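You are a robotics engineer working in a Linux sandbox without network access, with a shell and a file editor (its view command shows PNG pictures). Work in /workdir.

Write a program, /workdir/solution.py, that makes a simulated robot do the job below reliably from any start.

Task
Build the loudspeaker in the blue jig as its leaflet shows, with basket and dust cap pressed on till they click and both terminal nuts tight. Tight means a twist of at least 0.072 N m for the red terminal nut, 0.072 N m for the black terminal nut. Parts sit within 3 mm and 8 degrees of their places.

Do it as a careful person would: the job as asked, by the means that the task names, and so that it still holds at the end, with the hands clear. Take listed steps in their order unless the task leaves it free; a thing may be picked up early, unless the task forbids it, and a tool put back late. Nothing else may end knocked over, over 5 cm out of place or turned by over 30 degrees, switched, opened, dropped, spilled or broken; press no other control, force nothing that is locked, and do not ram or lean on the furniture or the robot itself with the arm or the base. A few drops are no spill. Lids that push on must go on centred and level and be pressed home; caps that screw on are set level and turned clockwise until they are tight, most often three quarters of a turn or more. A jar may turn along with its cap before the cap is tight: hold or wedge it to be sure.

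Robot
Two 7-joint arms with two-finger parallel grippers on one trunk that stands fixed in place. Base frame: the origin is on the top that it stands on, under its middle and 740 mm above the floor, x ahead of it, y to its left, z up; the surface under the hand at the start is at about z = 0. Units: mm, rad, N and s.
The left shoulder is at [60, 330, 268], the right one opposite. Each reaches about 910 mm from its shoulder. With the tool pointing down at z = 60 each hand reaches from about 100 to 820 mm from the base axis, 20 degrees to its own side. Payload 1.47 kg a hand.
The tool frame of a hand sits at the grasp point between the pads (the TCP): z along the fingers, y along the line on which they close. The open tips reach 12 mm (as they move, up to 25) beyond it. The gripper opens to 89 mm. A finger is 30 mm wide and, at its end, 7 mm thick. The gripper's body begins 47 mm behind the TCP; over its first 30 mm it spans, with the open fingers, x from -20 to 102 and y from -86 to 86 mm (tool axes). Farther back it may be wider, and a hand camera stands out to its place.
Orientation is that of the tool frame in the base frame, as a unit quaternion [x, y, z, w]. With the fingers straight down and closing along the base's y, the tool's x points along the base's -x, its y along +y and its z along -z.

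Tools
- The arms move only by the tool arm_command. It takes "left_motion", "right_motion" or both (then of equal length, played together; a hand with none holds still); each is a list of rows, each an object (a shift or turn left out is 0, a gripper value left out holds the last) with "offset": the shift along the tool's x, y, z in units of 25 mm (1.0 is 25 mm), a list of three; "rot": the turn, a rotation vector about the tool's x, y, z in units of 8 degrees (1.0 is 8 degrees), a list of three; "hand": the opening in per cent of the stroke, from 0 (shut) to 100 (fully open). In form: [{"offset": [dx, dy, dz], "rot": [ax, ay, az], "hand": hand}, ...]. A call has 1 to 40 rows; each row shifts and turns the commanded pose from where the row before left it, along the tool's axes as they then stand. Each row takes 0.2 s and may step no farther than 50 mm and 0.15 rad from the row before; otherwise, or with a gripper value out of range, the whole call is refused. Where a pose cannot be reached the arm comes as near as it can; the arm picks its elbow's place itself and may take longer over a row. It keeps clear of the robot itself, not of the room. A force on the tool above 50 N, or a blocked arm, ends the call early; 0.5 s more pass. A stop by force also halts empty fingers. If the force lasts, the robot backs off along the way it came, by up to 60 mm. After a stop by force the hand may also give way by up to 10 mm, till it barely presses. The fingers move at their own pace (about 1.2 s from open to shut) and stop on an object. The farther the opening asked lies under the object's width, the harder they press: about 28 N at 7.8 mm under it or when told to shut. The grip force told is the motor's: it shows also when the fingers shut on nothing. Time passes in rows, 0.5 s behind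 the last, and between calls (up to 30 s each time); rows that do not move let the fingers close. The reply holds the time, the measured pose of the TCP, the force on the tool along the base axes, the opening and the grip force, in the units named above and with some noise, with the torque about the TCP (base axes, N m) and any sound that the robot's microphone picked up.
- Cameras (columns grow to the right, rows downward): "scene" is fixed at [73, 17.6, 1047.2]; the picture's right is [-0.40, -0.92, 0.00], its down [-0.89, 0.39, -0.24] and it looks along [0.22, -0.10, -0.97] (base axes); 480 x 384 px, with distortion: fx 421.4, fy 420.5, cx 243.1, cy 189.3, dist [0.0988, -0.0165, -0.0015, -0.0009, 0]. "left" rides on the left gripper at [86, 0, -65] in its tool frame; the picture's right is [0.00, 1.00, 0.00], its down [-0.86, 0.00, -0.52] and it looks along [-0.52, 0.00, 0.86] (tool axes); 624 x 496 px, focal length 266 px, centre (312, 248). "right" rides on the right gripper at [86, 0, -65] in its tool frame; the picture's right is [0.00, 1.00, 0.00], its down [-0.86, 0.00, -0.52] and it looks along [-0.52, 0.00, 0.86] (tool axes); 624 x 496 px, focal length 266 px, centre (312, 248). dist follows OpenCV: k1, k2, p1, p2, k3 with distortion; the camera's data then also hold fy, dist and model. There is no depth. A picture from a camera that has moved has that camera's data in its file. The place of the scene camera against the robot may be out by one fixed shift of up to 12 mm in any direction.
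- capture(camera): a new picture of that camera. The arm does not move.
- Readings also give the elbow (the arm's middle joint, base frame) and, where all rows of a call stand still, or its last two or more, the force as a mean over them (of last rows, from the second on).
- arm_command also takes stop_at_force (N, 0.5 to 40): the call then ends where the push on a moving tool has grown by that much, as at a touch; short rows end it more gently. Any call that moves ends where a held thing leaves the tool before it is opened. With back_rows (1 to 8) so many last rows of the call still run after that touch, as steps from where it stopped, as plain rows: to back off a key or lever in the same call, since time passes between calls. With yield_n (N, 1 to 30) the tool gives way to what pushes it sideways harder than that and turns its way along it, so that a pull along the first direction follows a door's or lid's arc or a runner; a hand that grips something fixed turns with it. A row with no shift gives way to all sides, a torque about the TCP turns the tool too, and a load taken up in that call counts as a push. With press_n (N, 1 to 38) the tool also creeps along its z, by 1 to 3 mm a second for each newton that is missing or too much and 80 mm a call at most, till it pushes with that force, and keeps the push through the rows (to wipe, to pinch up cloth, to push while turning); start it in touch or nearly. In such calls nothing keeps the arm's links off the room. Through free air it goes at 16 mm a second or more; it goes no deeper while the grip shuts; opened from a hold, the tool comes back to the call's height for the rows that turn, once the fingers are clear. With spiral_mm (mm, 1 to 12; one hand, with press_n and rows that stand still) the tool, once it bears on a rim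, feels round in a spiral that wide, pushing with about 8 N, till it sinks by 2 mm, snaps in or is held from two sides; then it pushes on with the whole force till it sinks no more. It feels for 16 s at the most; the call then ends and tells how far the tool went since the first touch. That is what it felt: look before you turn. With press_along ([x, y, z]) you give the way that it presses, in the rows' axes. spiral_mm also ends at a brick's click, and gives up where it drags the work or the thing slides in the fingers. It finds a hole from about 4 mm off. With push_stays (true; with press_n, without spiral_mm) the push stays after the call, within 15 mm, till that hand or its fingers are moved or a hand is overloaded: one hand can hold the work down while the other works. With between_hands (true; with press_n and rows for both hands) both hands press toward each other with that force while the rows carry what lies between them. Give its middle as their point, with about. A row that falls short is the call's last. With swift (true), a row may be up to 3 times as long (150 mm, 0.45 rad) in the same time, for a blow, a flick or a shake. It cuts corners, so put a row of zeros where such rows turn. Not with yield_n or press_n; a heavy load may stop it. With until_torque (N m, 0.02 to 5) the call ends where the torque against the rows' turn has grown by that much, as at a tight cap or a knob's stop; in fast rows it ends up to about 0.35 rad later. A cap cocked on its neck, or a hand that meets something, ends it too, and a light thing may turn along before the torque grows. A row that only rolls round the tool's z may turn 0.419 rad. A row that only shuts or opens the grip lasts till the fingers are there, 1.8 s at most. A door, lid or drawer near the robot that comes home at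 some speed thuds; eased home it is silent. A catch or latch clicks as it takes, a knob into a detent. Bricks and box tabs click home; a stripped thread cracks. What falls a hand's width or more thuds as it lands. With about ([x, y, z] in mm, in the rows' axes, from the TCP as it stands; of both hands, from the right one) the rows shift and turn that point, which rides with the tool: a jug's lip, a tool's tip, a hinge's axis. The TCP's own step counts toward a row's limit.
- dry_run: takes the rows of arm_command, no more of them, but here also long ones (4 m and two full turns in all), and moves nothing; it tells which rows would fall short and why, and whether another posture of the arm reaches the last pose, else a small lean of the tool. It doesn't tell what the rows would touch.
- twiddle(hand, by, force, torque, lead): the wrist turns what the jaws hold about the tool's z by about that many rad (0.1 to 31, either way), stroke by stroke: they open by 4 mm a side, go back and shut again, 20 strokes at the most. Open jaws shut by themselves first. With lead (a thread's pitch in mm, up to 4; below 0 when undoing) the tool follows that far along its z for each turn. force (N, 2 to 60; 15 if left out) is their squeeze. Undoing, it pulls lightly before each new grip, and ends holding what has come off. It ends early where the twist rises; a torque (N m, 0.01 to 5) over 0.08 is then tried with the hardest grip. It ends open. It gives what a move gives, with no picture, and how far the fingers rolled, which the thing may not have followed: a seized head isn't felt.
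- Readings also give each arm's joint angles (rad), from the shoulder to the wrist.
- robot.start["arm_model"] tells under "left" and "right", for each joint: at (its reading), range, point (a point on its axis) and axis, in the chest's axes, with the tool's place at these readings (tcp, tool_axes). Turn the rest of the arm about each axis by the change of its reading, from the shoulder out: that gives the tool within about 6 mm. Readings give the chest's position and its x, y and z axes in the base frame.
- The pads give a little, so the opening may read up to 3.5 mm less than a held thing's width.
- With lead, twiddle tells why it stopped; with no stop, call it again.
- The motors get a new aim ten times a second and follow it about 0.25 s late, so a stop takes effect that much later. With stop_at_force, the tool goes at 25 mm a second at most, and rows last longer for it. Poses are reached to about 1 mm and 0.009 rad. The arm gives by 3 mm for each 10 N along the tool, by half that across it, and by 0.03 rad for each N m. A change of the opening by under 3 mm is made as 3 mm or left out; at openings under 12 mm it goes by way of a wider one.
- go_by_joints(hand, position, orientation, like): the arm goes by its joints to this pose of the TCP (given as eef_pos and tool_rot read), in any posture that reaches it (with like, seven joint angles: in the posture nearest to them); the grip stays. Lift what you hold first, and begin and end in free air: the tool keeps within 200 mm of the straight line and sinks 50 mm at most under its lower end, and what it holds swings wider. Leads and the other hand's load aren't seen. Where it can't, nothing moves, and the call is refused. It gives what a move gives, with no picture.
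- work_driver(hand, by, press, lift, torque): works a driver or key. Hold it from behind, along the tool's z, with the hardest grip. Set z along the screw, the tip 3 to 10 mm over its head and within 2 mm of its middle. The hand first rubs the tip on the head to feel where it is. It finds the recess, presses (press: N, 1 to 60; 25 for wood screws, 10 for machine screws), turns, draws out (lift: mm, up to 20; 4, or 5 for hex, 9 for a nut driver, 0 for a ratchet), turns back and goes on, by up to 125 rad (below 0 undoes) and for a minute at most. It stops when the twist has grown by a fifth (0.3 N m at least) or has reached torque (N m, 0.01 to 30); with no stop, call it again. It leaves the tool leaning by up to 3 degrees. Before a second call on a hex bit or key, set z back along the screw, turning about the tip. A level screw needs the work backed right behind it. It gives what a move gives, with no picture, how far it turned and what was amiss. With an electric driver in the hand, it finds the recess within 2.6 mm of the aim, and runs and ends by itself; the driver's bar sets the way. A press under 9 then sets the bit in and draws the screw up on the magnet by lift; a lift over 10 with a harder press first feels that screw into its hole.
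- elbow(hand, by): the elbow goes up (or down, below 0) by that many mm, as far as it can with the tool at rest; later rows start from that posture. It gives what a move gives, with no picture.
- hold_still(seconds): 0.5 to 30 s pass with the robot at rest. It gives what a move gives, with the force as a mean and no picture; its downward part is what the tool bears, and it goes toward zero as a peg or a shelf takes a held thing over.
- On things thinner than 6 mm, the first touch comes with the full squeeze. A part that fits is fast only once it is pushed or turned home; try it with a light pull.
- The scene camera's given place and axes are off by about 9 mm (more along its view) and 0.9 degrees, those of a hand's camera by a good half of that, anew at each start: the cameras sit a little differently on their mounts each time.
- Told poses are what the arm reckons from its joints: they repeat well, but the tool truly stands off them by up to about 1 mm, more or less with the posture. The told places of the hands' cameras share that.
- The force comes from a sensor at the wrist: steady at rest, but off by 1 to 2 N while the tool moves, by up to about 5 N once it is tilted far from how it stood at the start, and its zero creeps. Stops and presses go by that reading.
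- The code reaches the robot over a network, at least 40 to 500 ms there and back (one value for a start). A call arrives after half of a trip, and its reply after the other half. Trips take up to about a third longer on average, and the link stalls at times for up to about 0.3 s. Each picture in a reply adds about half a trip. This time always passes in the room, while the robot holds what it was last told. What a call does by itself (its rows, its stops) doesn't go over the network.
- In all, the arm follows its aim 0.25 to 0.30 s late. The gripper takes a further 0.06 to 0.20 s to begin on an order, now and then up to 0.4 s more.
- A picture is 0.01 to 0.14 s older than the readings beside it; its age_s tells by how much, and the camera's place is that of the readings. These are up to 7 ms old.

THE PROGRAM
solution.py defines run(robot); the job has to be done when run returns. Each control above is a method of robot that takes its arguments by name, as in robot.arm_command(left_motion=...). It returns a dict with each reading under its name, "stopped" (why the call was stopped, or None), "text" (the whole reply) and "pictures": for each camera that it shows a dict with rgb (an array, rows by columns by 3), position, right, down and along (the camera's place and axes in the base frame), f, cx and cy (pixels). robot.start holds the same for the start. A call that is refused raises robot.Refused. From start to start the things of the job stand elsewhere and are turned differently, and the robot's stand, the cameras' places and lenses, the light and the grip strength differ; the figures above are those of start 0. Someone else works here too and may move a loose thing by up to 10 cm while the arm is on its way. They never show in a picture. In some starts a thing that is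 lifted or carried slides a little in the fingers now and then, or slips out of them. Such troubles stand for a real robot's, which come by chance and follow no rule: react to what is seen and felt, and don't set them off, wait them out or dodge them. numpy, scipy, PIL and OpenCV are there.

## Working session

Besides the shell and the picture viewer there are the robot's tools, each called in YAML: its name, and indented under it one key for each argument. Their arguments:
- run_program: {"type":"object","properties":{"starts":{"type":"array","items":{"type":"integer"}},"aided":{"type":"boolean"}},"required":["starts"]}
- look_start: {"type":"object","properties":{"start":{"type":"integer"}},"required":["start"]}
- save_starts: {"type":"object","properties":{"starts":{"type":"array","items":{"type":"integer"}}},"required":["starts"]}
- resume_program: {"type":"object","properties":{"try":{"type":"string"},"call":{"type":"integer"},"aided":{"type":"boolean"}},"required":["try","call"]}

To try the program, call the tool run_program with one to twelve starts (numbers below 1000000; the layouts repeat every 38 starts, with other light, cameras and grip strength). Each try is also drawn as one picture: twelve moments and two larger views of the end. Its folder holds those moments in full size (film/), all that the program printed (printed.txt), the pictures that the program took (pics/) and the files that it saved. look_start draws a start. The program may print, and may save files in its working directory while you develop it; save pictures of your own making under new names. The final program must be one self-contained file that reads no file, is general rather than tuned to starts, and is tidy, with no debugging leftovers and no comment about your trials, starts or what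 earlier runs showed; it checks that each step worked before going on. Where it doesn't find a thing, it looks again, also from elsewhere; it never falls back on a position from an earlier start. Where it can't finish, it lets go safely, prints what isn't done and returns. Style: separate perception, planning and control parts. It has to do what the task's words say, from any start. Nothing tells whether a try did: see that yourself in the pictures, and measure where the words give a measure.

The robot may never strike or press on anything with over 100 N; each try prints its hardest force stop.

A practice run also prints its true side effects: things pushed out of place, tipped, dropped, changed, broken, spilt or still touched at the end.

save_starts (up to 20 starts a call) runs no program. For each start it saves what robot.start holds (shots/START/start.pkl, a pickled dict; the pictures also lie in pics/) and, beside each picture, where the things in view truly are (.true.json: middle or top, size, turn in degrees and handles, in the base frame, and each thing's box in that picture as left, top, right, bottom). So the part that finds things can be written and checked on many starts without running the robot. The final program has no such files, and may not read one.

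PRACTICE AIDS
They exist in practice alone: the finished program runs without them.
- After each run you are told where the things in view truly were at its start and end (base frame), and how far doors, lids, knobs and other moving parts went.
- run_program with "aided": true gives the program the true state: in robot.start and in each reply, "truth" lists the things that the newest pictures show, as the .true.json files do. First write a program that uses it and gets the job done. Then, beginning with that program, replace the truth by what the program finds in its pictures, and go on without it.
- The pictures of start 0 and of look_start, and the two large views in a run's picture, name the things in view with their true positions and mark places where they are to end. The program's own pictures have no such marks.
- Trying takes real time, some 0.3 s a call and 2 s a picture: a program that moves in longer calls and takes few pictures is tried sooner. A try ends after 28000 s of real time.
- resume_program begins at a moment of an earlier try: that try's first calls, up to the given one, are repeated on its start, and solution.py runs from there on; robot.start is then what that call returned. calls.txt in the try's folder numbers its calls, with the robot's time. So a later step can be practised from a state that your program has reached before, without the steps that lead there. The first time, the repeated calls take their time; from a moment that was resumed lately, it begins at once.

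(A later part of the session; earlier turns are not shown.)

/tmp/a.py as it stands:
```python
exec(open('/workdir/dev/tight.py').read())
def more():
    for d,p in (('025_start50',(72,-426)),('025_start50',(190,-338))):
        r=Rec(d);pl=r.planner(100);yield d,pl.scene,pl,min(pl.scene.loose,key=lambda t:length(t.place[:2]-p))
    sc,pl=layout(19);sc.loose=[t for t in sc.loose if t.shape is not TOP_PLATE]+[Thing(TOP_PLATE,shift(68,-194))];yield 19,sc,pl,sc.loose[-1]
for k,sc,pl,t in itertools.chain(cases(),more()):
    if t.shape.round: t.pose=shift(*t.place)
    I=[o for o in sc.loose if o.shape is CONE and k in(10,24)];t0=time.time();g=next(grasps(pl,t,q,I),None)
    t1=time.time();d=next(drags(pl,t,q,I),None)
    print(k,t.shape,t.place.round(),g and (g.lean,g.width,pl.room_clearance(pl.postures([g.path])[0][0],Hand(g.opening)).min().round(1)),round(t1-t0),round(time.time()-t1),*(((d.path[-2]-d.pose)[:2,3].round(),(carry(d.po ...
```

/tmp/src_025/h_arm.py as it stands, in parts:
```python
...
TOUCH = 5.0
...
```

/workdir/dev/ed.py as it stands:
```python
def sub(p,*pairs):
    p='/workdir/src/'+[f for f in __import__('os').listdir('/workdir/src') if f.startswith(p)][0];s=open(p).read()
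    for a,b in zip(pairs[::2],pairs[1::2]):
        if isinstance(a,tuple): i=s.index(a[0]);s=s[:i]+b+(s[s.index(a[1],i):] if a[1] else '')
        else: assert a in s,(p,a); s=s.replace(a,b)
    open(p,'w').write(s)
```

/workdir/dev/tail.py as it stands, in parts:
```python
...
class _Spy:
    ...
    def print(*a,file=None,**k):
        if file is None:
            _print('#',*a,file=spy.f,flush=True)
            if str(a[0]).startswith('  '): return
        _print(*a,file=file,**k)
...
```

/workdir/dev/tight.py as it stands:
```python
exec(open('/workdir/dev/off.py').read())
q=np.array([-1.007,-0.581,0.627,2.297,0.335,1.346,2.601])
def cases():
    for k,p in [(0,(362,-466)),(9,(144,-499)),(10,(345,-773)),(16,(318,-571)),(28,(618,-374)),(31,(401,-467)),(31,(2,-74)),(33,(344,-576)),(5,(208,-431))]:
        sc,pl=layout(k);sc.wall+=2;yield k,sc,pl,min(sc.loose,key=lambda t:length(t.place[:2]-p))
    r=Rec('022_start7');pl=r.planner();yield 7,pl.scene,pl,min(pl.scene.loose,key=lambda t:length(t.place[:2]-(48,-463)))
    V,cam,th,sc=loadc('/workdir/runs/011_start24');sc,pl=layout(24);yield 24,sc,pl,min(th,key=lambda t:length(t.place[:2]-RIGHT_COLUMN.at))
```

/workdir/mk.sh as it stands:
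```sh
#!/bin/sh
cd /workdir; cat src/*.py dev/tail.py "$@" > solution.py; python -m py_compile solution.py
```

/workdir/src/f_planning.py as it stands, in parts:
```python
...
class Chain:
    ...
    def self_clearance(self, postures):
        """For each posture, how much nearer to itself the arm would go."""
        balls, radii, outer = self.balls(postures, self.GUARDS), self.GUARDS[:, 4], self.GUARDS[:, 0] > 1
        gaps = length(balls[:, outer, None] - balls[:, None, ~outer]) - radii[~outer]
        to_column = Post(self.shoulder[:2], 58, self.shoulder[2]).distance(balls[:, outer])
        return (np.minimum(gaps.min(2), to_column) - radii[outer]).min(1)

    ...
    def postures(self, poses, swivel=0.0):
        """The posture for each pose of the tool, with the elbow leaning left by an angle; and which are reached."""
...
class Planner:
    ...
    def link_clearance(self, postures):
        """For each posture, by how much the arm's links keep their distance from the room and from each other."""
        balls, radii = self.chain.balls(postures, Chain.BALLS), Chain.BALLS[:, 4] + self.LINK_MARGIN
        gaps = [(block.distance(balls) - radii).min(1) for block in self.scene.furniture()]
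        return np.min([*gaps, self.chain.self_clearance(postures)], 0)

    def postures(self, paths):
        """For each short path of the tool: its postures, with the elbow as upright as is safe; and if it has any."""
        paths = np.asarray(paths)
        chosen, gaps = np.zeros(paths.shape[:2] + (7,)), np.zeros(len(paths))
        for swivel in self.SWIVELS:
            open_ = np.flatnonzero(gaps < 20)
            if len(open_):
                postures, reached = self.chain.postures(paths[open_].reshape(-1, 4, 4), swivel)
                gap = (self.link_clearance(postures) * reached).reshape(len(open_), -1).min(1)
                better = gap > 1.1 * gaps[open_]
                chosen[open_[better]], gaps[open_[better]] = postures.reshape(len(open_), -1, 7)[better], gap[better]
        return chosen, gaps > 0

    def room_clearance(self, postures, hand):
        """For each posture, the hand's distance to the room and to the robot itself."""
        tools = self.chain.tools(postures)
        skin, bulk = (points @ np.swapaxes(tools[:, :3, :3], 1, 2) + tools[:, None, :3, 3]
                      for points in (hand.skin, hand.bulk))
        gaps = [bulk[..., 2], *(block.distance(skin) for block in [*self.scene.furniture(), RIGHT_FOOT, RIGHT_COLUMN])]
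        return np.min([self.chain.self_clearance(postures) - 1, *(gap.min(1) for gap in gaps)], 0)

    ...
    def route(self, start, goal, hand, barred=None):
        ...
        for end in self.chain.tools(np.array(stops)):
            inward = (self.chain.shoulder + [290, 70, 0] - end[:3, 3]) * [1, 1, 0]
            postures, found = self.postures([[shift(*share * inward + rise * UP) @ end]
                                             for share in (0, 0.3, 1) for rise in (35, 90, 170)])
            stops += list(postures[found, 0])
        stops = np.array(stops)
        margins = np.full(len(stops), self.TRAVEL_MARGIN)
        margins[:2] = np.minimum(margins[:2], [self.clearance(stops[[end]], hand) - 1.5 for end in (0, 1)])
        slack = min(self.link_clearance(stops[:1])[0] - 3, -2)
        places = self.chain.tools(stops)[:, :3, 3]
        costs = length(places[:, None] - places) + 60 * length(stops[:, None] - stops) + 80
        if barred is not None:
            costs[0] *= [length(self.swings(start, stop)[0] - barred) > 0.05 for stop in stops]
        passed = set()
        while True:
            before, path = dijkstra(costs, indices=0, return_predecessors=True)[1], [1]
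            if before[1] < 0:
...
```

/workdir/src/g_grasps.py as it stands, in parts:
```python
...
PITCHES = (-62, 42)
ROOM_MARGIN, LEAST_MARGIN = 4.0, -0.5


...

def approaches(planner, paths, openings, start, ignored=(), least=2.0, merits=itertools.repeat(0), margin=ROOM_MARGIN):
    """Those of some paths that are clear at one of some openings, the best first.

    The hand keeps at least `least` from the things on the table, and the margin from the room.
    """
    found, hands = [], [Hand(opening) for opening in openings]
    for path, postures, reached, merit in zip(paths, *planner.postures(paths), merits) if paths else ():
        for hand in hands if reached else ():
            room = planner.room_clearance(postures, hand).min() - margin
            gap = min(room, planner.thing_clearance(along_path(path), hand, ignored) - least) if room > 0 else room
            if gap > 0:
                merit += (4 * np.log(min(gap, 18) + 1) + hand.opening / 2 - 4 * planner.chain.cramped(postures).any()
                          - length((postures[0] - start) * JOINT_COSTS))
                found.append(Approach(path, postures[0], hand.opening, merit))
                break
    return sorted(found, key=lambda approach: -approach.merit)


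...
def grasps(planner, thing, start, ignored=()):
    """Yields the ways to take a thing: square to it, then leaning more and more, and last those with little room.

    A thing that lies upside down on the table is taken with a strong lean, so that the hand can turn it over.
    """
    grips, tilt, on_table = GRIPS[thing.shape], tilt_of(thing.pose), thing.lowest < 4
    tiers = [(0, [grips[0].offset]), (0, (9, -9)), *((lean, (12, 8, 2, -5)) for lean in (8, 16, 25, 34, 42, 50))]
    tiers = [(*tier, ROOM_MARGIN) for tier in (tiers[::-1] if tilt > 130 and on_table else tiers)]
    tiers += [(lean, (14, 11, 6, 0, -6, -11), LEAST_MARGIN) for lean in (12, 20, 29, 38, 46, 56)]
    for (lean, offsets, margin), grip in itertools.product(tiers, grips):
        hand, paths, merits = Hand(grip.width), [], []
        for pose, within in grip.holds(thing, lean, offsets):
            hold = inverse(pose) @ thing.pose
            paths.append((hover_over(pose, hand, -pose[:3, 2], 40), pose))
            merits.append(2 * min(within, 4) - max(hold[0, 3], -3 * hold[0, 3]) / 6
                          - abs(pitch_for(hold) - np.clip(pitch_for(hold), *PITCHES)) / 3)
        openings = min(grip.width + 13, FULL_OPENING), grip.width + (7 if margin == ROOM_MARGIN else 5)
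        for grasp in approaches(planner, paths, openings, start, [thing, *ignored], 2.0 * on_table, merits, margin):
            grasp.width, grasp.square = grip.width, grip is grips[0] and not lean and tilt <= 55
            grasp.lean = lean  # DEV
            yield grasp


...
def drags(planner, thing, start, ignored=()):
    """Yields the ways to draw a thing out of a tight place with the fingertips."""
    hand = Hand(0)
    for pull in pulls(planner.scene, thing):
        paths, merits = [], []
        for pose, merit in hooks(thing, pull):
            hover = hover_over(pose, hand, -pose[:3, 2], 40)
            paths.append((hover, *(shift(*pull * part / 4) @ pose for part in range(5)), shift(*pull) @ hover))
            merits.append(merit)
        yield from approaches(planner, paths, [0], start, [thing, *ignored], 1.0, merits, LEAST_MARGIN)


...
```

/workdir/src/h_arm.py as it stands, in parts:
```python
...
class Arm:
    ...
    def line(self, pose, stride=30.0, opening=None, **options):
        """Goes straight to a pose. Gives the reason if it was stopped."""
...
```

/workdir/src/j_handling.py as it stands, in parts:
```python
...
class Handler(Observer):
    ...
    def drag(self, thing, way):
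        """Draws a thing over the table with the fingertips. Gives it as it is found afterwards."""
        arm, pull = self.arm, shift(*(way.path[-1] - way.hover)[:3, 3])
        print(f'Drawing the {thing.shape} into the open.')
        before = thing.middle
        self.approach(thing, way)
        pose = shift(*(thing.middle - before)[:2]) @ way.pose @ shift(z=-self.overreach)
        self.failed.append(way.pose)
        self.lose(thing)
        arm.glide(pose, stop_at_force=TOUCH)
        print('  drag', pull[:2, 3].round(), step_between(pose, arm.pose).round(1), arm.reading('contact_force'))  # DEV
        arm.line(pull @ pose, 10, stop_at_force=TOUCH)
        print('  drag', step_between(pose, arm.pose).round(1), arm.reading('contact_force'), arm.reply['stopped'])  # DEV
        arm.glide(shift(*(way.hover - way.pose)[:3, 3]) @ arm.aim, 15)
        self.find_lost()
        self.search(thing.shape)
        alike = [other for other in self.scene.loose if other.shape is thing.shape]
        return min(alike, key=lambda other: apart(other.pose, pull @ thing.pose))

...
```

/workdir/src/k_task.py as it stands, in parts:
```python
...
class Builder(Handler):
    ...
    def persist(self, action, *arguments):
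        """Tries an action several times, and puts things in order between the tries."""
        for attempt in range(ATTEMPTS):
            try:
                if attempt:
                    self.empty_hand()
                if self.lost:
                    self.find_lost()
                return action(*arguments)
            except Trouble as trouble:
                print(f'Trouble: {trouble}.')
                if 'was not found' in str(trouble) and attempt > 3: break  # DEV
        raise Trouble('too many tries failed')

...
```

```bash
cd /workdir; cat src/c_vision.py src/d_finding.py
```

```text
# ======================================================================================
# Perception: pictures, and models fitted to their edges
# ======================================================================================


class Camera:
    """A hand camera: its lens, its pose in the tool frame, and the hue that it gives the table."""

    def __init__(self, picture):
        self.focal, self.centre = picture['f'], np.array([picture['cx'], picture['cy']]) - 0.5
        self.mount, self.table_hue = CAMERA_MOUNT, None


def sample(image, pixels):
    pixels = np.asarray(pixels, np.float32)
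    values = cv2.remap(image, pixels.reshape(len(pixels), -1, 2), None, cv2.INTER_LINEAR,
                       borderMode=cv2.BORDER_REPLICATE)
    return values.reshape(pixels.shape[:-1] + image.shape[2:])


def edge_field(image, floor):
    """The direction of the edge at each pixel as a doubled angle, with a length from 0 (flat) to 1 (sharp)."""
    right, down = (cv2.Scharr(image, cv2.CV_32F, *order, scale=1 / 32) for order in ((1, 0), (0, 1)))
    xx, yy, xy = (right * right).sum(2), (down * down).sum(2), (right * down).sum(2)
    return np.dstack([xx - yy, 2 * xy]) / (xx + yy + np.float32(floor ** 2))[..., None]


def tints_of(tones):
    """How blue, how green and how bright each pixel is, on logarithmic scales."""
    return 2 * np.log(tones) @ np.float32([[-1, -0.5, 1 / 3], [0, 1, 1 / 3], [1, -0.5, 1 / 3]])


def local_mean(image, mask, radius, default, least):
    """The mean of the masked pixels round each pixel. Where there are hardly any, it goes over to a default."""
    total, share = (cv2.GaussianBlur(np.float32(part), (0, 0), radius) for part in (image * mask[..., None], mask))
    return np.float32((total + least * default) / (share[..., None] + least))


def doubled(directions):
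    x, y = np.moveaxis(directions, -1, 0)
    return np.stack([x * x - y * y, 2 * x * y], -1)


class Sight:
    """What the hand camera has before it at some pose of the tool."""

    def __init__(self, tool, camera, opening):
        self.tool, self.camera, self.fingers = tool, camera, finger_boxes(opening)

    @property
    def pose(self):
        return self.tool @ self.camera.mount

    @property
    def eye(self):
        return self.pose[:3, 3]

    def project(self, points):
        local = carry(inverse(self.pose), points)
        return local[..., :2] / np.maximum(local[..., 2:], 1e-3) * self.camera.focal + self.camera.centre

    def rays(self, pixels):
        slopes = (np.asarray(pixels, float) - self.camera.centre) / self.camera.focal
        return unit(np.insert(slopes, 2, 1.0, axis=-1) @ self.pose[:3, :3].T)

    def frames(self, points):
        return (np.abs(self.project(points) - self.camera.centre) < self.camera.centre - 4).all(-1)

    def shows(self, points, margin=0.8):
        """Whether points lie within the picture and not behind the fingers."""
        seen, local = self.frames(points), carry(inverse(self.tool), points)
        for box in self.fingers:
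            seen[seen] = ~box.hides(self.camera.mount[:3, 3], local[seen], margin)
        return seen


class View(Sight):
    """A picture of the hand camera."""

    def __init__(self, picture, camera, opening):
        told = shift(*picture['position'])
        told[:3, :3] = Rotation.from_matrix(np.c_[picture['right'], picture['down'], picture['along']]).as_matrix()
        super().__init__(told @ inverse(CAMERA_MOUNT), camera, opening)
        self.rgb = np.ascontiguousarray(picture['rgb'], np.uint8)
        self.tones = cv2.GaussianBlur(np.sqrt(self.rgb + np.float32(10)), (0, 0), 0.6)
        self.grain = float(np.median(length(np.diff(self.tones[::4], axis=1)))) + 0.015
        self.edges = edge_field(self.tones, 2.5 * self.grain)
        self.tints = self.against_table(tints_of(self.tones))

    def against_table(self, tints):
        """Takes the table's hue and its brightness nearby off the tints, and with them the light's cast."""
        if self.camera.table_hue is None:
            spots = grid(range(130, 440, 6), range(-460, 0, 6), [0])
            hues = sample(tints, self.project(spots[self.shows(spots, 4)]))[:, :2]
            self.camera.table_hue = np.median(hues[hues[:, 0] < np.percentile(hues[:, 0], 20) + 0.05], 0)
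        tints[..., :2] -= self.camera.table_hue
        small = cv2.resize(tints, None, fx=1 / 8, fy=1 / 8, interpolation=cv2.INTER_AREA)
        blue, green, bright = cv2.split(small)
        wide = local_mean(small, np.hypot(blue, green) < 0.07, 15, UP * bright.mean(), 1e-3)
        shade = np.clip(wide[..., 2] - bright, 0, None)
        table = (np.hypot(blue - 0.16 * shade, green) < 0.06) & (shade < 0.66)
        return tints - cv2.resize(local_mean(small, table, 3, wide, 0.1), tints.shape[1::-1])


def unhidden(view, points, others):
    """Whether a view shows these points, with some other things about."""
    seen = view.shows(points)
    for other in others:
        doubtful = np.flatnonzero(seen & other.may_meet(view.eye, unit(points - view.eye)))
        if len(doubtful):
            back = inverse(other.pose)
            depth = other.shape.trace(carry(back, view.eye), carry(back, points[doubtful]))[1]
            seen[doubtful] = depth > length(points[doubtful] - view.eye) - 2
    return seen


class Outline:
    """The edges of a thing that one view should show, and where the picture has them."""

    CREASE_WEIGHT = 0.25

    def __init__(self, view, points, along, weights, share=1.0):
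        self.view, self.points, self.along, self.weights, self.share = view, points, along, weights, share
        self.targets = self.normals = self.found = None

    @classmethod
    def of(cls, thing, view, others=()):
        points, along, bold = thing.shape.visible_edges(carry(inverse(thing.pose), view.eye))
        seen = unhidden(view, carry(thing.pose, points), others)
        weights = np.where(bold, 1.0, cls.CREASE_WEIGHT)
        return cls(view, points[seen], along[seen], weights[seen], (seen & bold).sum() / max(bold.sum(), 1))

    def drawn(self, pose):
        """The pixels of the edge points, and the edges' normals there."""
        pixels = self.view.project(carry(pose, self.points))
        along = unit(self.view.project(carry(pose, self.points + 0.1 * self.along)) - pixels)
        return pixels, along[:, ::-1] * [-1, 1]

    def agreement(self, pose, shifts):
        """For each shift of the pose, how well each edge point lies along an edge of the picture."""
        pixels = self.view.project(carry(pose, self.points) + shifts[:, None])
        return (sample(self.view.edges, pixels) * doubled(self.drawn(pose)[1])).sum(-1)

    def snap(self, pose, reach):
        """Finds, for each edge point, the picture's edge within so many pixels across it."""
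        pixels, self.normals = self.drawn(pose)
        steps = np.arange(-reach - 1, reach + 1.1, 0.5)
        tones = sample(self.view.tones, pixels[:, None] + self.normals[:, None] * steps[:, None])
        slopes, steps = length(tones[:, 2:] - tones[:, :-2]), steps[2:-2]
        before, here, after = slopes[:, :-2], slopes[:, 1:-1], slopes[:, 2:]
        peaks = (here >= before) & (here > after) & (here > 2.2 * self.view.grain)
        rows, best = np.arange(len(pixels)), (peaks * np.sqrt(here) * np.exp(-(steps / reach) ** 2)).argmax(1)
        before, here, after = before[rows, best], here[rows, best], after[rows, best]
        offsets = steps[best] + 0.25 * (after - before) / np.maximum(2 * here - before - after, 1e-6)
        self.found = peaks[rows, best]
        self.targets = pixels + self.normals * (offsets * self.found)[:, None]

    def misses(self, pose):
        return ((self.view.project(carry(pose, self.points)) - self.targets) * self.normals).sum(1)

    def support(self, pose, weight=1.0):
        """The share of the bold edges, or of those with another weight, that the picture bears out."""
        self.snap(pose, 1.5)
        met = self.found & (np.abs(self.misses(pose)) < 1.2) & (self.agreement(pose, np.zeros((1, 3)))[0] > 0.2)
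        return met[self.weights == weight].sum() / max((self.weights == weight).sum(), 1)


def outlines_of(thing, views, others=(), least=0.2):
    views = [view for view in views if view.frames(thing.skin()[::7]).mean() > least]
    return [outline for outline in (Outline.of(thing, view, others) for view in views) if outline.share > least]


def settle(outlines, poses_for, slack, reaches):
    """Finds the values for which poses_for(values) puts the outlines on the pictures' edges.

    Slack tells how far each value is expected to lie from zero; with none it is held there.
    """
    slack = np.asarray(slack, float)
    values, free = np.zeros(len(slack)), np.flatnonzero(slack)

    def misses(trial):
        return np.concatenate([outline.misses(pose) for outline, pose in zip(outlines, poses_for(trial))])

    for reach in reaches:
        for outline, pose in zip(outlines, poses_for(values)):
            outline.snap(pose, reach)
        trust = np.concatenate([o.weights * o.found * min(1.0, 80 / o.weights.sum()) for o in outlines])
        base = misses(values)
        slopes = np.stack([(misses(values + 0.01 * np.eye(len(slack))[i]) - base) / 0.01 for i in free], 1)
        step = np.zeros(len(free))
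        for _ in range(5):
            weighted = slopes.T * (trust / (1 + ((base + slopes @ step) / (0.3 * reach)) ** 2))
            step = -np.linalg.solve(weighted @ slopes + np.diag(slack[free] ** -2),
                                    weighted @ base + values[free] / slack[free] ** 2)
        values[free] += step
    return values


def search(outlines, pose, span, pitch, turns=(0,)):
    """The level shift, within a span, and the turn at which the outlines agree best with the pictures."""
    steps = np.arange(-span, span + pitch / 2, pitch)
    shifts = np.array([(x, y, 0) for x in steps for y in steps])
    poses = [nudged(pose, [0, 0, 0, 0, 0, angle]) for angle in turns]
    scores = np.array([sum(o.agreement(turned, shifts) @ o.weights for o in outlines) for turned in poses])
    best_turn, best_shift = np.unravel_index(scores.argmax(), scores.shape)
    return shift(*shifts[best_shift]) @ poses[best_turn]


def refine(thing, views, others=(), span=0.0, rise=0.5, tilt=0.0, reaches=(3, 2, 1.5, 1.5)):
    """Fits a thing to some views. Gives the fitted thing and the share of its outline that they bear out.

    Span is how far to search sideways; rise and tilt are how much its height and its tilt may be out.
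    """
    outlines, turnable = outlines_of(thing, views, others), not thing.shape.round or abs(thing.pose[2, 2]) < 0.7
    if outlines and span:
        turns = np.degrees(np.linspace(-span, span, 7) / 60) if turnable else [0]
        thing = Thing(thing.shape, search(outlines, thing.pose, span, max(1.0, span / 7), turns))
        outlines = outlines_of(thing, views, others) if span > 4 else outlines
    if not outlines:
        return thing, 0.0

    def fit_from(start):
        step = settle(outlines, lambda values: [nudged(start, values)] * len(outlines),
                      [3, 3, rise, tilt, tilt, 4 * turnable], reaches)
        supports = [outline.support(nudged(start, step)) for outline in outlines]
        return Thing(thing.shape, nudged(start, step)), np.average(supports, weights=[o.share for o in outlines])

    fits = [fit_from(thing.pose)]
    if thing.shape is GASKET and span and fits[0][1] > 0.4:
        fits += [fit_from(fits[0][0].pose @ along_arc(angle)) for angle in (3.5, -3.5, 7, -7)]
    return best_of(fits)


def best_of(fits):
    return max(fits, key=lambda fit: fit[1])


def calibrate(camera, things, views, reaches):
    """Finds where the camera sits on the hand, and where some things stand, so that all the views agree."""
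    pairs = [(index, outline) for index, thing in enumerate(things) for outline in outlines_of(thing, views, least=0.5)]
    mount, poses = camera.mount, [thing.pose for thing in things]

    def poses_for(values):
        camera.mount = nudged(mount, values[:6])
        for thing, pose, step in zip(things, poses, values[6:].reshape(-1, 6)):
            thing.pose = nudged(pose, step)
        return [things[index].pose for index, _ in pairs]

    slack = [5, 5, 5, 1, 1, 1] + [value for thing in things for value in (5, 5, 0.3, 0, 0, 3 * (not thing.shape.round))]
    poses_for(settle([outline for _, outline in pairs], poses_for, slack, reaches))


# ======================================================================================
# Perception: finding things by their paints and outlines
# ======================================================================================

# For each paint: the least and the most that it is bluer, greener and brighter than the table.
PAINTS = {
    'table': ((-0.04, -0.03, -0.6), (0.04, 0.03, 0.3)),
    'wall': ((0.2, -0.1, -2.0), (0.45, 0.1, 2.0)),
    'paper': ((0.1, -0.05, -0.4), (0.2, 0.02, 0.8)),
    'black': ((0.08, -0.08, -3.0), (0.32, 0.02, -0.46)),
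    'grey': ((0.09, -0.04, -0.55), (0.18, 0.02, 0.06)),
    'steel': ((0.17, -0.06, -0.35), (0.38, 0.02, 0.9)),
    'blue': ((0.46, -0.05, -0.6), (0.8, 0.06, 0.3)),
    'red': ((-2.0, -2.0, -1.2), (-0.35, -0.22, 0.2)),
    'copper': ((-1.4, -0.12, -1.3), (-0.25, 0.1, 0.2)),
    'amber': ((-2.0, 0.12, -1.2), (-0.55, 0.4, 0.2)),
    'brass': ((-0.5, 0.08, -0.6), (-0.05, 0.24, 0.7)),
    'wood': ((-0.5, -0.03, -0.6), (-0.2, 0.1, 0.2)),
}
GOOD_MATCH = 0.55


def likeness(tints, paint):
    low, high = np.float32(PAINTS[paint])
    beyond = (tints - np.clip(tints, low, high)) * np.float32([28, 28, 9])
    return np.exp(-np.einsum('...i,...i', beyond, beyond))


def paint_match(thing, views, others=()):
    """The share of a thing's surface that has the right paint in the views."""
    points, matches = thing.shape.skin[::len(thing.shape.skin) // 90 + 1], []
    for view in views:
        seen = points[unhidden(view, carry(thing.pose, points), others)]
        if len(seen):
            paints = thing.shape.trace(carry(inverse(thing.pose), view.eye), seen)[0]
            tints = sample(view.tints, view.project(carry(thing.pose, seen)))
            matches += [likeness(tints[paints == paint], paint) for paint in set(paints) - {''}]
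    return float(np.concatenate(matches).mean()) if matches else 0.0


class Chart:
    """Some views, laid over each other as seen from above."""

    CELL, COARSE = 1.5, 4

    def __init__(self, views, scene, low, high, hiders):
        self.low, counts = np.array(low, float), np.ceil(np.subtract(high, low) / self.CELL / self.COARSE).astype(int)
        self.size = tuple(counts * self.COARSE)
        spots = np.insert(self.low + (grid(*map(range, counts)) + 0.4) * self.CELL * self.COARSE, 2, 7.0, axis=1)
        self.views, self.weights = views, []
        for view in views:
            seen = scene.in_sight(view, spots)
            seen[seen] = unhidden(view, spots[seen], hiders)
            weight = seen * np.minimum(300 / length(spots - view.eye), 1) ** 4
            self.weights.append(cv2.resize(np.float32(weight).reshape(counts).T, self.size))

    def painted(self, paint, level):
        """How surely each cell, at some height, has a paint."""
        total = 0
        for view, weight in zip(self.views, self.weights):
            if weight.any():
                frame = (inverse(view.pose) @ shift(*self.low, level))[:3, [0, 1, 3]] * [self.CELL, self.CELL, 1]
                frame[:2] = frame[:2] * view.camera.focal + np.outer(view.camera.centre, frame[2])
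                total += weight * cv2.warpPerspective(likeness(view.tints, paint), frame, self.size,
                                                      flags=cv2.WARP_INVERSE_MAP | cv2.INTER_LINEAR)
        return total / (sum(self.weights) + np.float32(0.05))

    def candidates(self, shape, count):
        """The upright poses at which the chart looks most like a shape."""
        steps = np.arange(-int(shape.radius / self.CELL) - 5, int(shape.radius / self.CELL) + 6) * self.CELL
        paints, depths = (values.reshape(len(steps), -1).T for values in shape.trace(1e5 * UP, grid(steps, steps, [0])))
        level, layers = 1e5 - np.median(depths[paints != '']), []
        for paint in [paint for paint in set(shape.skin_paints) if (paints == paint).sum() > 0.1 * (paints != '').sum()]:
            inside = paints == paint
            around = ndimage.binary_dilation(inside, iterations=5) & ~inside
            layers.append((self.painted(paint, level), np.float32(inside / inside.sum() - around / around.sum())))
        yaws = [0] if shape.round else range(0, 360, 9)
        spins = [cv2.getRotationMatrix2D((len(steps) // 2,) * 2, -yaw, 1) for yaw in yaws]
        scores = np.array([np.mean([cv2.filter2D(layer, -1, cv2.warpAffine(pattern, spin, pattern.shape),
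                                                 borderType=cv2.BORDER_CONSTANT)
                                    for layer, pattern in layers], 0) for spin in spins])
        return [Thing(shape, flat(*place, 0, yaws[scores[:, row, column].argmax()]))
                for place, row, column in self.peaks(scores.max(0), 0.15)[:count]]

    def peaks(self, scores, least):
        cells = np.argwhere((scores >= ndimage.maximum_filter(scores, 15)) & (scores > least))
        return [(self.low + self.CELL * cell[::-1], *cell) for cell in sorted(cells, key=lambda cell: -scores[tuple(cell)])]


def best_views(thing, views, scene, others, count):
    """The nearest views that show a fair part of a thing."""
    points = thing.skin()[::len(thing.shape.skin) // 16]
    views = sorted(views, key=lambda view: length(view.eye - thing.middle))
    shown = (view for view in views if scene.in_sight(view, points).mean() > 0.6
             and unhidden(view, points, others).mean() > 0.5)
    return list(itertools.islice(shown, count))


def sketch(view, things):
    """For every fourth pixel of a view: the paint that some things put there, and how far off it is."""
    rows, columns = (range(2, size, 4) for size in view.tints.shape[:2])
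    rays = view.rays(grid(rows, columns)[:, ::-1] - 0.5)
    paints, depths = np.full(len(rays), '', 'U8'), 1e4 * view.shows(view.eye + 400 * rays, 3)
    for thing in things:
        near, back = np.flatnonzero(thing.may_meet(view.eye, rays)), inverse(thing.pose)
        if len(near):
            paint, depth = thing.shape.trace(carry(back, view.eye), carry(back, view.eye + rays[near]))
            ahead = depth < depths[near]
            paints[near[ahead]], depths[near[ahead]] = paint[ahead], depth[ahead]
    return paints.reshape(len(rows), -1), np.float32(depths).reshape(len(rows), -1)


class Traces:
    """What some views show of some paints, apart from what some known things account for."""

    def __init__(self, paints, views, known=()):
        self.views, self.layers = views, {paint: [] for paint in paints}
        for view in views:
            (drawn, depths), size = sketch(view, known), view.tints.shape[1::-1]
            for paint in paints:
                unexplained = cv2.resize(np.float32(~ndimage.binary_dilation(drawn == paint)), size)
                votes = np.minimum(likeness(view.tints, paint) - 0.5, unexplained / 2)
                self.layers[paint].append(np.dstack([votes, cv2.resize(depths, size, interpolation=cv2.INTER_NEAREST)]))

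    def at(self, paint, points):
        """How far the views speak for (up to 0.5) or against something of a paint at some points."""
        total = 0
        for view, layer in zip(self.views, self.layers[paint]):
            votes, depths = np.moveaxis(sample(layer, view.project(points)), -1, 0)
            total += votes * (length(points - view.eye) < depths + 2)
        return total / len(self.views)


def paint_search(thing, traces, spread, groups):
    """Shifts and turns a thing until groups of its points, each with a paint and a weight, best meet the traces."""
    groups = [(paint, carry(thing.pose, points) - thing.middle, weight) for paint, points, weight in groups]
    random, mean, scatter = np.random.default_rng(0), np.zeros(6), np.diag(np.square(spread, dtype=float))
    for _ in range(14):
        steps = random.multivariate_normal(mean, scatter, 300)
        turns = np.swapaxes(Rotation.from_rotvec(steps[:, 3:], degrees=True).as_matrix(), 1, 2)
        scores = sum(weight * traces.at(paint, thing.middle + steps[:, None, :3] + points @ turns).sum(1)
                     for paint, points, weight in groups)
        best = steps[np.argsort(-scores)[:30]]
        mean, scatter = best.mean(0), 0.3 * scatter + 0.8 * np.cov(best.T)
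    return Thing(thing.shape, shift(*thing.middle + mean[:3]) @ turn(*mean[3:]) @ shift(*-thing.middle) @ thing.pose)


def examine(thing, views, scene, others, span=4.0, rise=0.5, tilt=0.0):
    """Fits a thing to the best of some views, and tells how well it matches them, from 0 to 1."""
    views = best_views(thing, views, scene, others, 5)
    if tilt:
        thing, span = refine(thing, views, others, span, rise, tilt, (10, 7, 5, 4, 3))[0], 0
    thing, support = refine(thing, views, others, span, rise, tilt)
    return thing, support * min(1.0, paint_match(thing, views, others) / 0.55)


def plausibility(thing, match, views, others):
    """Weighs a match by the thing's creases and by its height over the table, which tell its two faces apart."""
    creases = [outline.support(thing.pose, Outline.CREASE_WEIGHT) for outline in outlines_of(thing, views, others)]
    return 2 * match + 0.6 * sum(creases) / max(len(creases), 1) - 0.1 * abs(min(thing.lowest, 3))


def sliding(held, view):
    """Fits a held thing to a view. Gives it, and how far it has moved across the line of sight."""
    level, support = refine(held, [view], (), 0, 0.1, 0, (2, 1.5, 1.5))
    fitted = best_of([(held, GOOD_MATCH), (level, support + 0.08),
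                      refine(held, [view], (), 6, 3, 4, (8, 5, 3, 2, 1.5, 1.5)),
                      refine(held, [view], (), 12, 3, 4, (4, 3, 2, 1.5))])[0]
    return fitted, np.median(length(np.cross(fitted.skin() - held.skin(), unit(held.skin() - view.eye))))


def cone_candidates(chart, scene):
    """The cone is top-heavy, so it may stand or lie tipped."""
    inside, outside = (np.vstack([radius * toward(np.arange(0.0, 360, 15)) + 45 * UP for radius in radii])
                       for radii in ((35, 46, 53), (59, 66)))
    blots = cv2.GaussianBlur(chart.painted('black', 38), (0, 0), 18, borderType=cv2.BORDER_CONSTANT)
    for place, _, _ in chart.peaks(blots, 0.15)[:3]:
        cone = Thing(CONE, flat(*place, 3))
        views = best_views(cone, chart.views, scene, (), 8)
        if views:
            yield paint_search(cone, Traces(['black'], views), (15, 15, 0.5, 30, 30, 0),
                               [('black', inside, 1), ('black', outside, -1)])


def stray_candidates(shape, views, scene, area):
    """Poses in which a part may lie that has fallen: any way up, on the table or on other things."""
    paints = [paint for paint, _ in Counter(shape.skin_paints).most_common()]
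    traces, sparse = Traces(paints, views, scene.things()), slice(None, None, len(shape.skin) // 90 + 1)
    groups = [(paint, shape.skin[sparse][shape.skin_paints[sparse] == paint], 1) for paint in paints]
    axes = [np.arange(low, high, 4.0) for low, high in (*area.T, (3, 100))]
    spots = grid(*axes).reshape(*map(len, axes), 3)
    votes = np.maximum([traces.at(paints[0], slab) for slab in spots], 0) ** 2
    blots = ndimage.gaussian_filter(votes, np.array([1, 1, 0.4]) * shape.radius / 5)
    cells = np.argwhere((blots >= ndimage.maximum_filter(blots, 7)) & (blots > 0.1 * blots.max()))
    leans = [(0, 0)] + [(lean, yaw) for lean in (60, 120) for yaw in (lean, lean + 120, lean + 240)] + [(180, 0)]
    for cell in sorted(cells, key=lambda cell: -blots[tuple(cell)])[:3]:
        for lean, yaw in leans if shape.round else itertools.product((0, 60), range(0, 360, 72)):
            pose = flat(*spots[tuple(cell)], yaw) @ turn(y=lean) @ shift(z=-shape.height / 2)
            yield paint_search(Thing(shape, pose), traces, [3 + shape.radius / 6] * 3 + [25] * 3, groups)


def find_jig(views, scene, area):
    """The jig, or None. The camera's mount is not known well yet, so each view is matched by itself."""
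    guesses = [thing for view in views for thing in Chart([view], scene, *area, []).candidates(JIG, 1)]
    guesses += [Thing(JIG, thing.pose @ JIG_REVERSED) for thing in guesses]
    fits = max(([examine(guess, [view], scene, (), 14) for view in views] for guess in guesses),
               key=lambda fits: sum(match for _, match in fits), default=[])
    return best_of(fits)[0] if sum(match for _, match in fits) > 1.3 else None


def calibrate_on_jig(camera, jig, close_views, views):
    """Calibrates the camera on the jig, taken either way round. Gives the jig, or None if neither way fits."""
    fits = [(0.6, None, CAMERA_MOUNT)]
    for pose in (jig.pose, jig.pose @ JIG_REVERSED) if len(outlines_of(jig, close_views, least=0.5)) > 2 else ():
        camera.mount, guess = CAMERA_MOUNT, Thing(JIG, pose)
        calibrate(camera, [guess], close_views, (24, 20, 16, 12, 8, 5, 3, 2))
        calibrate(camera, [guess], views, (6, 4, 3, 2, 1.5))
        fits.append((refine(guess, close_views)[1], guess, camera.mount))
    print('  jig', [round(fit[0], 2) for fit in fits])  # DEV
    _, jig, camera.mount = max(fits, key=lambda fit: fit[0])
    return jig


def find_leaflet(jig, views):
    """The leaflet stands propped up behind the jig."""
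    leaflet = Thing(LEAFLET, shift(jig.place[0] + 160, jig.place[1]))
    sheet = grid(range(-45, 260, 18), range(-279, 280, 18), [0])
    depths = np.minimum(sheet[:, 0], 210 - np.abs(sheet[:, 1]))
    inside, outside = (carry(turn(y=-54), sheet[chosen]) for chosen in ((depths > 0) & (depths < 45), depths < 0))
    outside[:, 2] = np.maximum(outside[:, 2], 0)
    facing = [view for view in views if (view.eye - leaflet.place) @ turn(y=-54)[:3, 2] > 120]
    facing = sorted(facing, key=lambda view: -view.shows(inside).sum())[:6]
    leaflet = paint_search(leaflet, Traces(['paper'], facing), (40, 60, 0, 0, 0, 4),
                           [('paper', inside, 1), ('paper', outside[::2], -1)])
    return refine(leaflet, facing, span=5)[0]


def find_wall(chart):
    """Where the wall meets the table on the right. It runs parallel to the robot's x."""
    seen = sum(chart.weights) > 0.02
    votes = np.sign(np.sum(seen * (chart.painted('wall', 0) - chart.painted('table', 0)), 1))
    return chart.low[1] + chart.CELL * np.cumsum(votes + 1e-3).argmax()
```

```bash
cd /workdir; cat > /tmp/e.py <<'E'
exec(open('/workdir/dev/ed.py').read())
sub('f_','''    def postures(self, paths):
        """For each short path of the tool: its postures, with the elbow as upright as is safe; and if it has any."""
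''','''    def postures(self, paths, tight=False):
        """For each short path of the tool: its postures, with the elbow as upright as is safe; and if it has any.

        In a tight place the links give up most of their margin.
        """
''','''gap = (self.link_clearance(postures) * reached).reshape(len(open_), -1).min(1)''','''gap = self.link_clearance(postures) + 0.9 * self.LINK_MARGIN * tight
                gap = (gap * reached).reshape(len(open_), -1).min(1)''',
'''np.min([self.chain.self_clearance(postures) - 1, *(gap.min(1) for gap in gaps)], 0)''','''np.min([self.chain.self_clearance(postures).clip(0), *(gap.min(1) for gap in gaps)], 0)''',
'''min(self.link_clearance(stops[:1])[0] - 3, -2)''','''min(self.link_clearance(stops[:2]).min() - 3, -2)''')
sub('g_','''ROOM_MARGIN, LEAST_MARGIN = 4.0, -0.5
''','''ROOM_MARGIN, TIGHT_MARGIN = 4.0, -0.5
''','''merits=itertools.repeat(0), margin=ROOM_MARGIN):''','''merits=itertools.repeat(0), tight=False):''',
'''and the margin from the room.''','''and a margin from the room unless the place is tight.''',
'''planner.postures(paths), merits)''','''planner.postures(paths, tight), merits)''',
'''.min() - margin
''','''.min() - (TIGHT_MARGIN if tight else ROOM_MARGIN)
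''','(*tier, ROOM_MARGIN)','(*tier, False)','-6, -11), LEAST_MARGIN)','-6, -11), True)','for (lean, offsets, margin), grip','for (lean, offsets, tight), grip',
'(7 if margin == ROOM_MARGIN else 5)','(5 if tight else 7)','merits, margin):','merits, tight):','merits, LEAST_MARGIN)','merits, tight=True)')
sub('j_','arm.line(pull @ pose, 10, stop_at_force=TOUCH)','arm.line(pull @ pose, 10, stop_at_force=12)')
E
python /tmp/e.py; time python /tmp/a.py
```

```text
0 gasket segment [ 362. -466.    0.] None 2 31
9 gasket segment [ 144. -499.    0.] None 2 3 [74. 42.] [-27.  12.  13.] [-0.48 -0.28 -0.83] -1.4 15.7
10 black collar [ 345. -773.    0.] (29, 15, np.float64(1.1)) 3 5
16 red collar [ 318. -571.    0.] (42, 15, np.float64(4.7)) 2 6
28 black nut [ 618. -374.    0.] None 6 7
31 gasket segment [ 401. -467.    0.] (29, 10.5, np.float64(1.8)) 2 16 [-25.  43.] [27. -9. 13.] [-0.   -0.56 -0.83] -9.1 3.5
31 black nut [  2. -74.   0.] (12, 20.5, np.float64(96.0)) 3 1 [-74. -43.] [27. 16. 13.] [ 0.63  0.37 -0.68] -9.6 -0.4
33 gasket segment [ 344. -576.    0.] (50, 77.8, np.float64(7.4)) 1 3 [-108.   62.] [48. -4. 16.] [-0.   -0.73 -0.68] -9.1 2.1
5 gasket segment [ 208. -431.    0.] (50, 10.5, np.float64(7.4)) 1 3 [74. 42.] [-20. -12.   9.] [-0.48 -0.28 -0.83] 4.9 18.5
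7 gasket segment [  51. -458.   -2.] (29, 10.5, np.float64(13.1)) 2 2 [-125.    0.] [40. -4. 16.] [ 0.73 -0.   -0.68] -10.6 158.2
24 gasket segment [  56. -250.    0.] (34, 10.5, np.float64(6.4)) 1 16 [108.  62.] [-52.  -3.  16.] [-0.37 -0.63 -0.68] -12.1 160.0
025_start50 gasket segment [  72. -426.   -0.] None 2 24 [85.  0.] [-36.  -3.  10.] [-0.73  0.   -0.68] -9.6 159.5
025_start50 gasket segment [ 190. -338.   -0.] (16, 10.5, np.float64(5.4)) 1 3 [85.  0.] [-13.  18.   9.] [-0.48 -0.28 -0.83] -0.3 18.8
19 top plate [  68. -194.    0.] (25, 54, np.float64(22.7)) 1 2 [43. 74.] [-22. -39.  12.] [-0.37 -0.63 -0.68] -0.7 5.5
real	2m32.479s
user	2m30.142s
sys	0m0.767s
```

```bash
cd /workdir; cat > /tmp/e.py <<'E'
exec(open('/workdir/dev/ed.py').read())
sub('k_','''            except Trouble as trouble:
                print(f'Trouble: {trouble}.')
''','''            except (Trouble, ValueError, IndexError, cv2.error) as trouble:
                print(f'Trouble: {trouble}.')
                if not isinstance(trouble, Trouble): print(_tb.format_exc())  # DEV
''')
E
python /tmp/e.py; ./mk.sh
```

```text
(no output)
```

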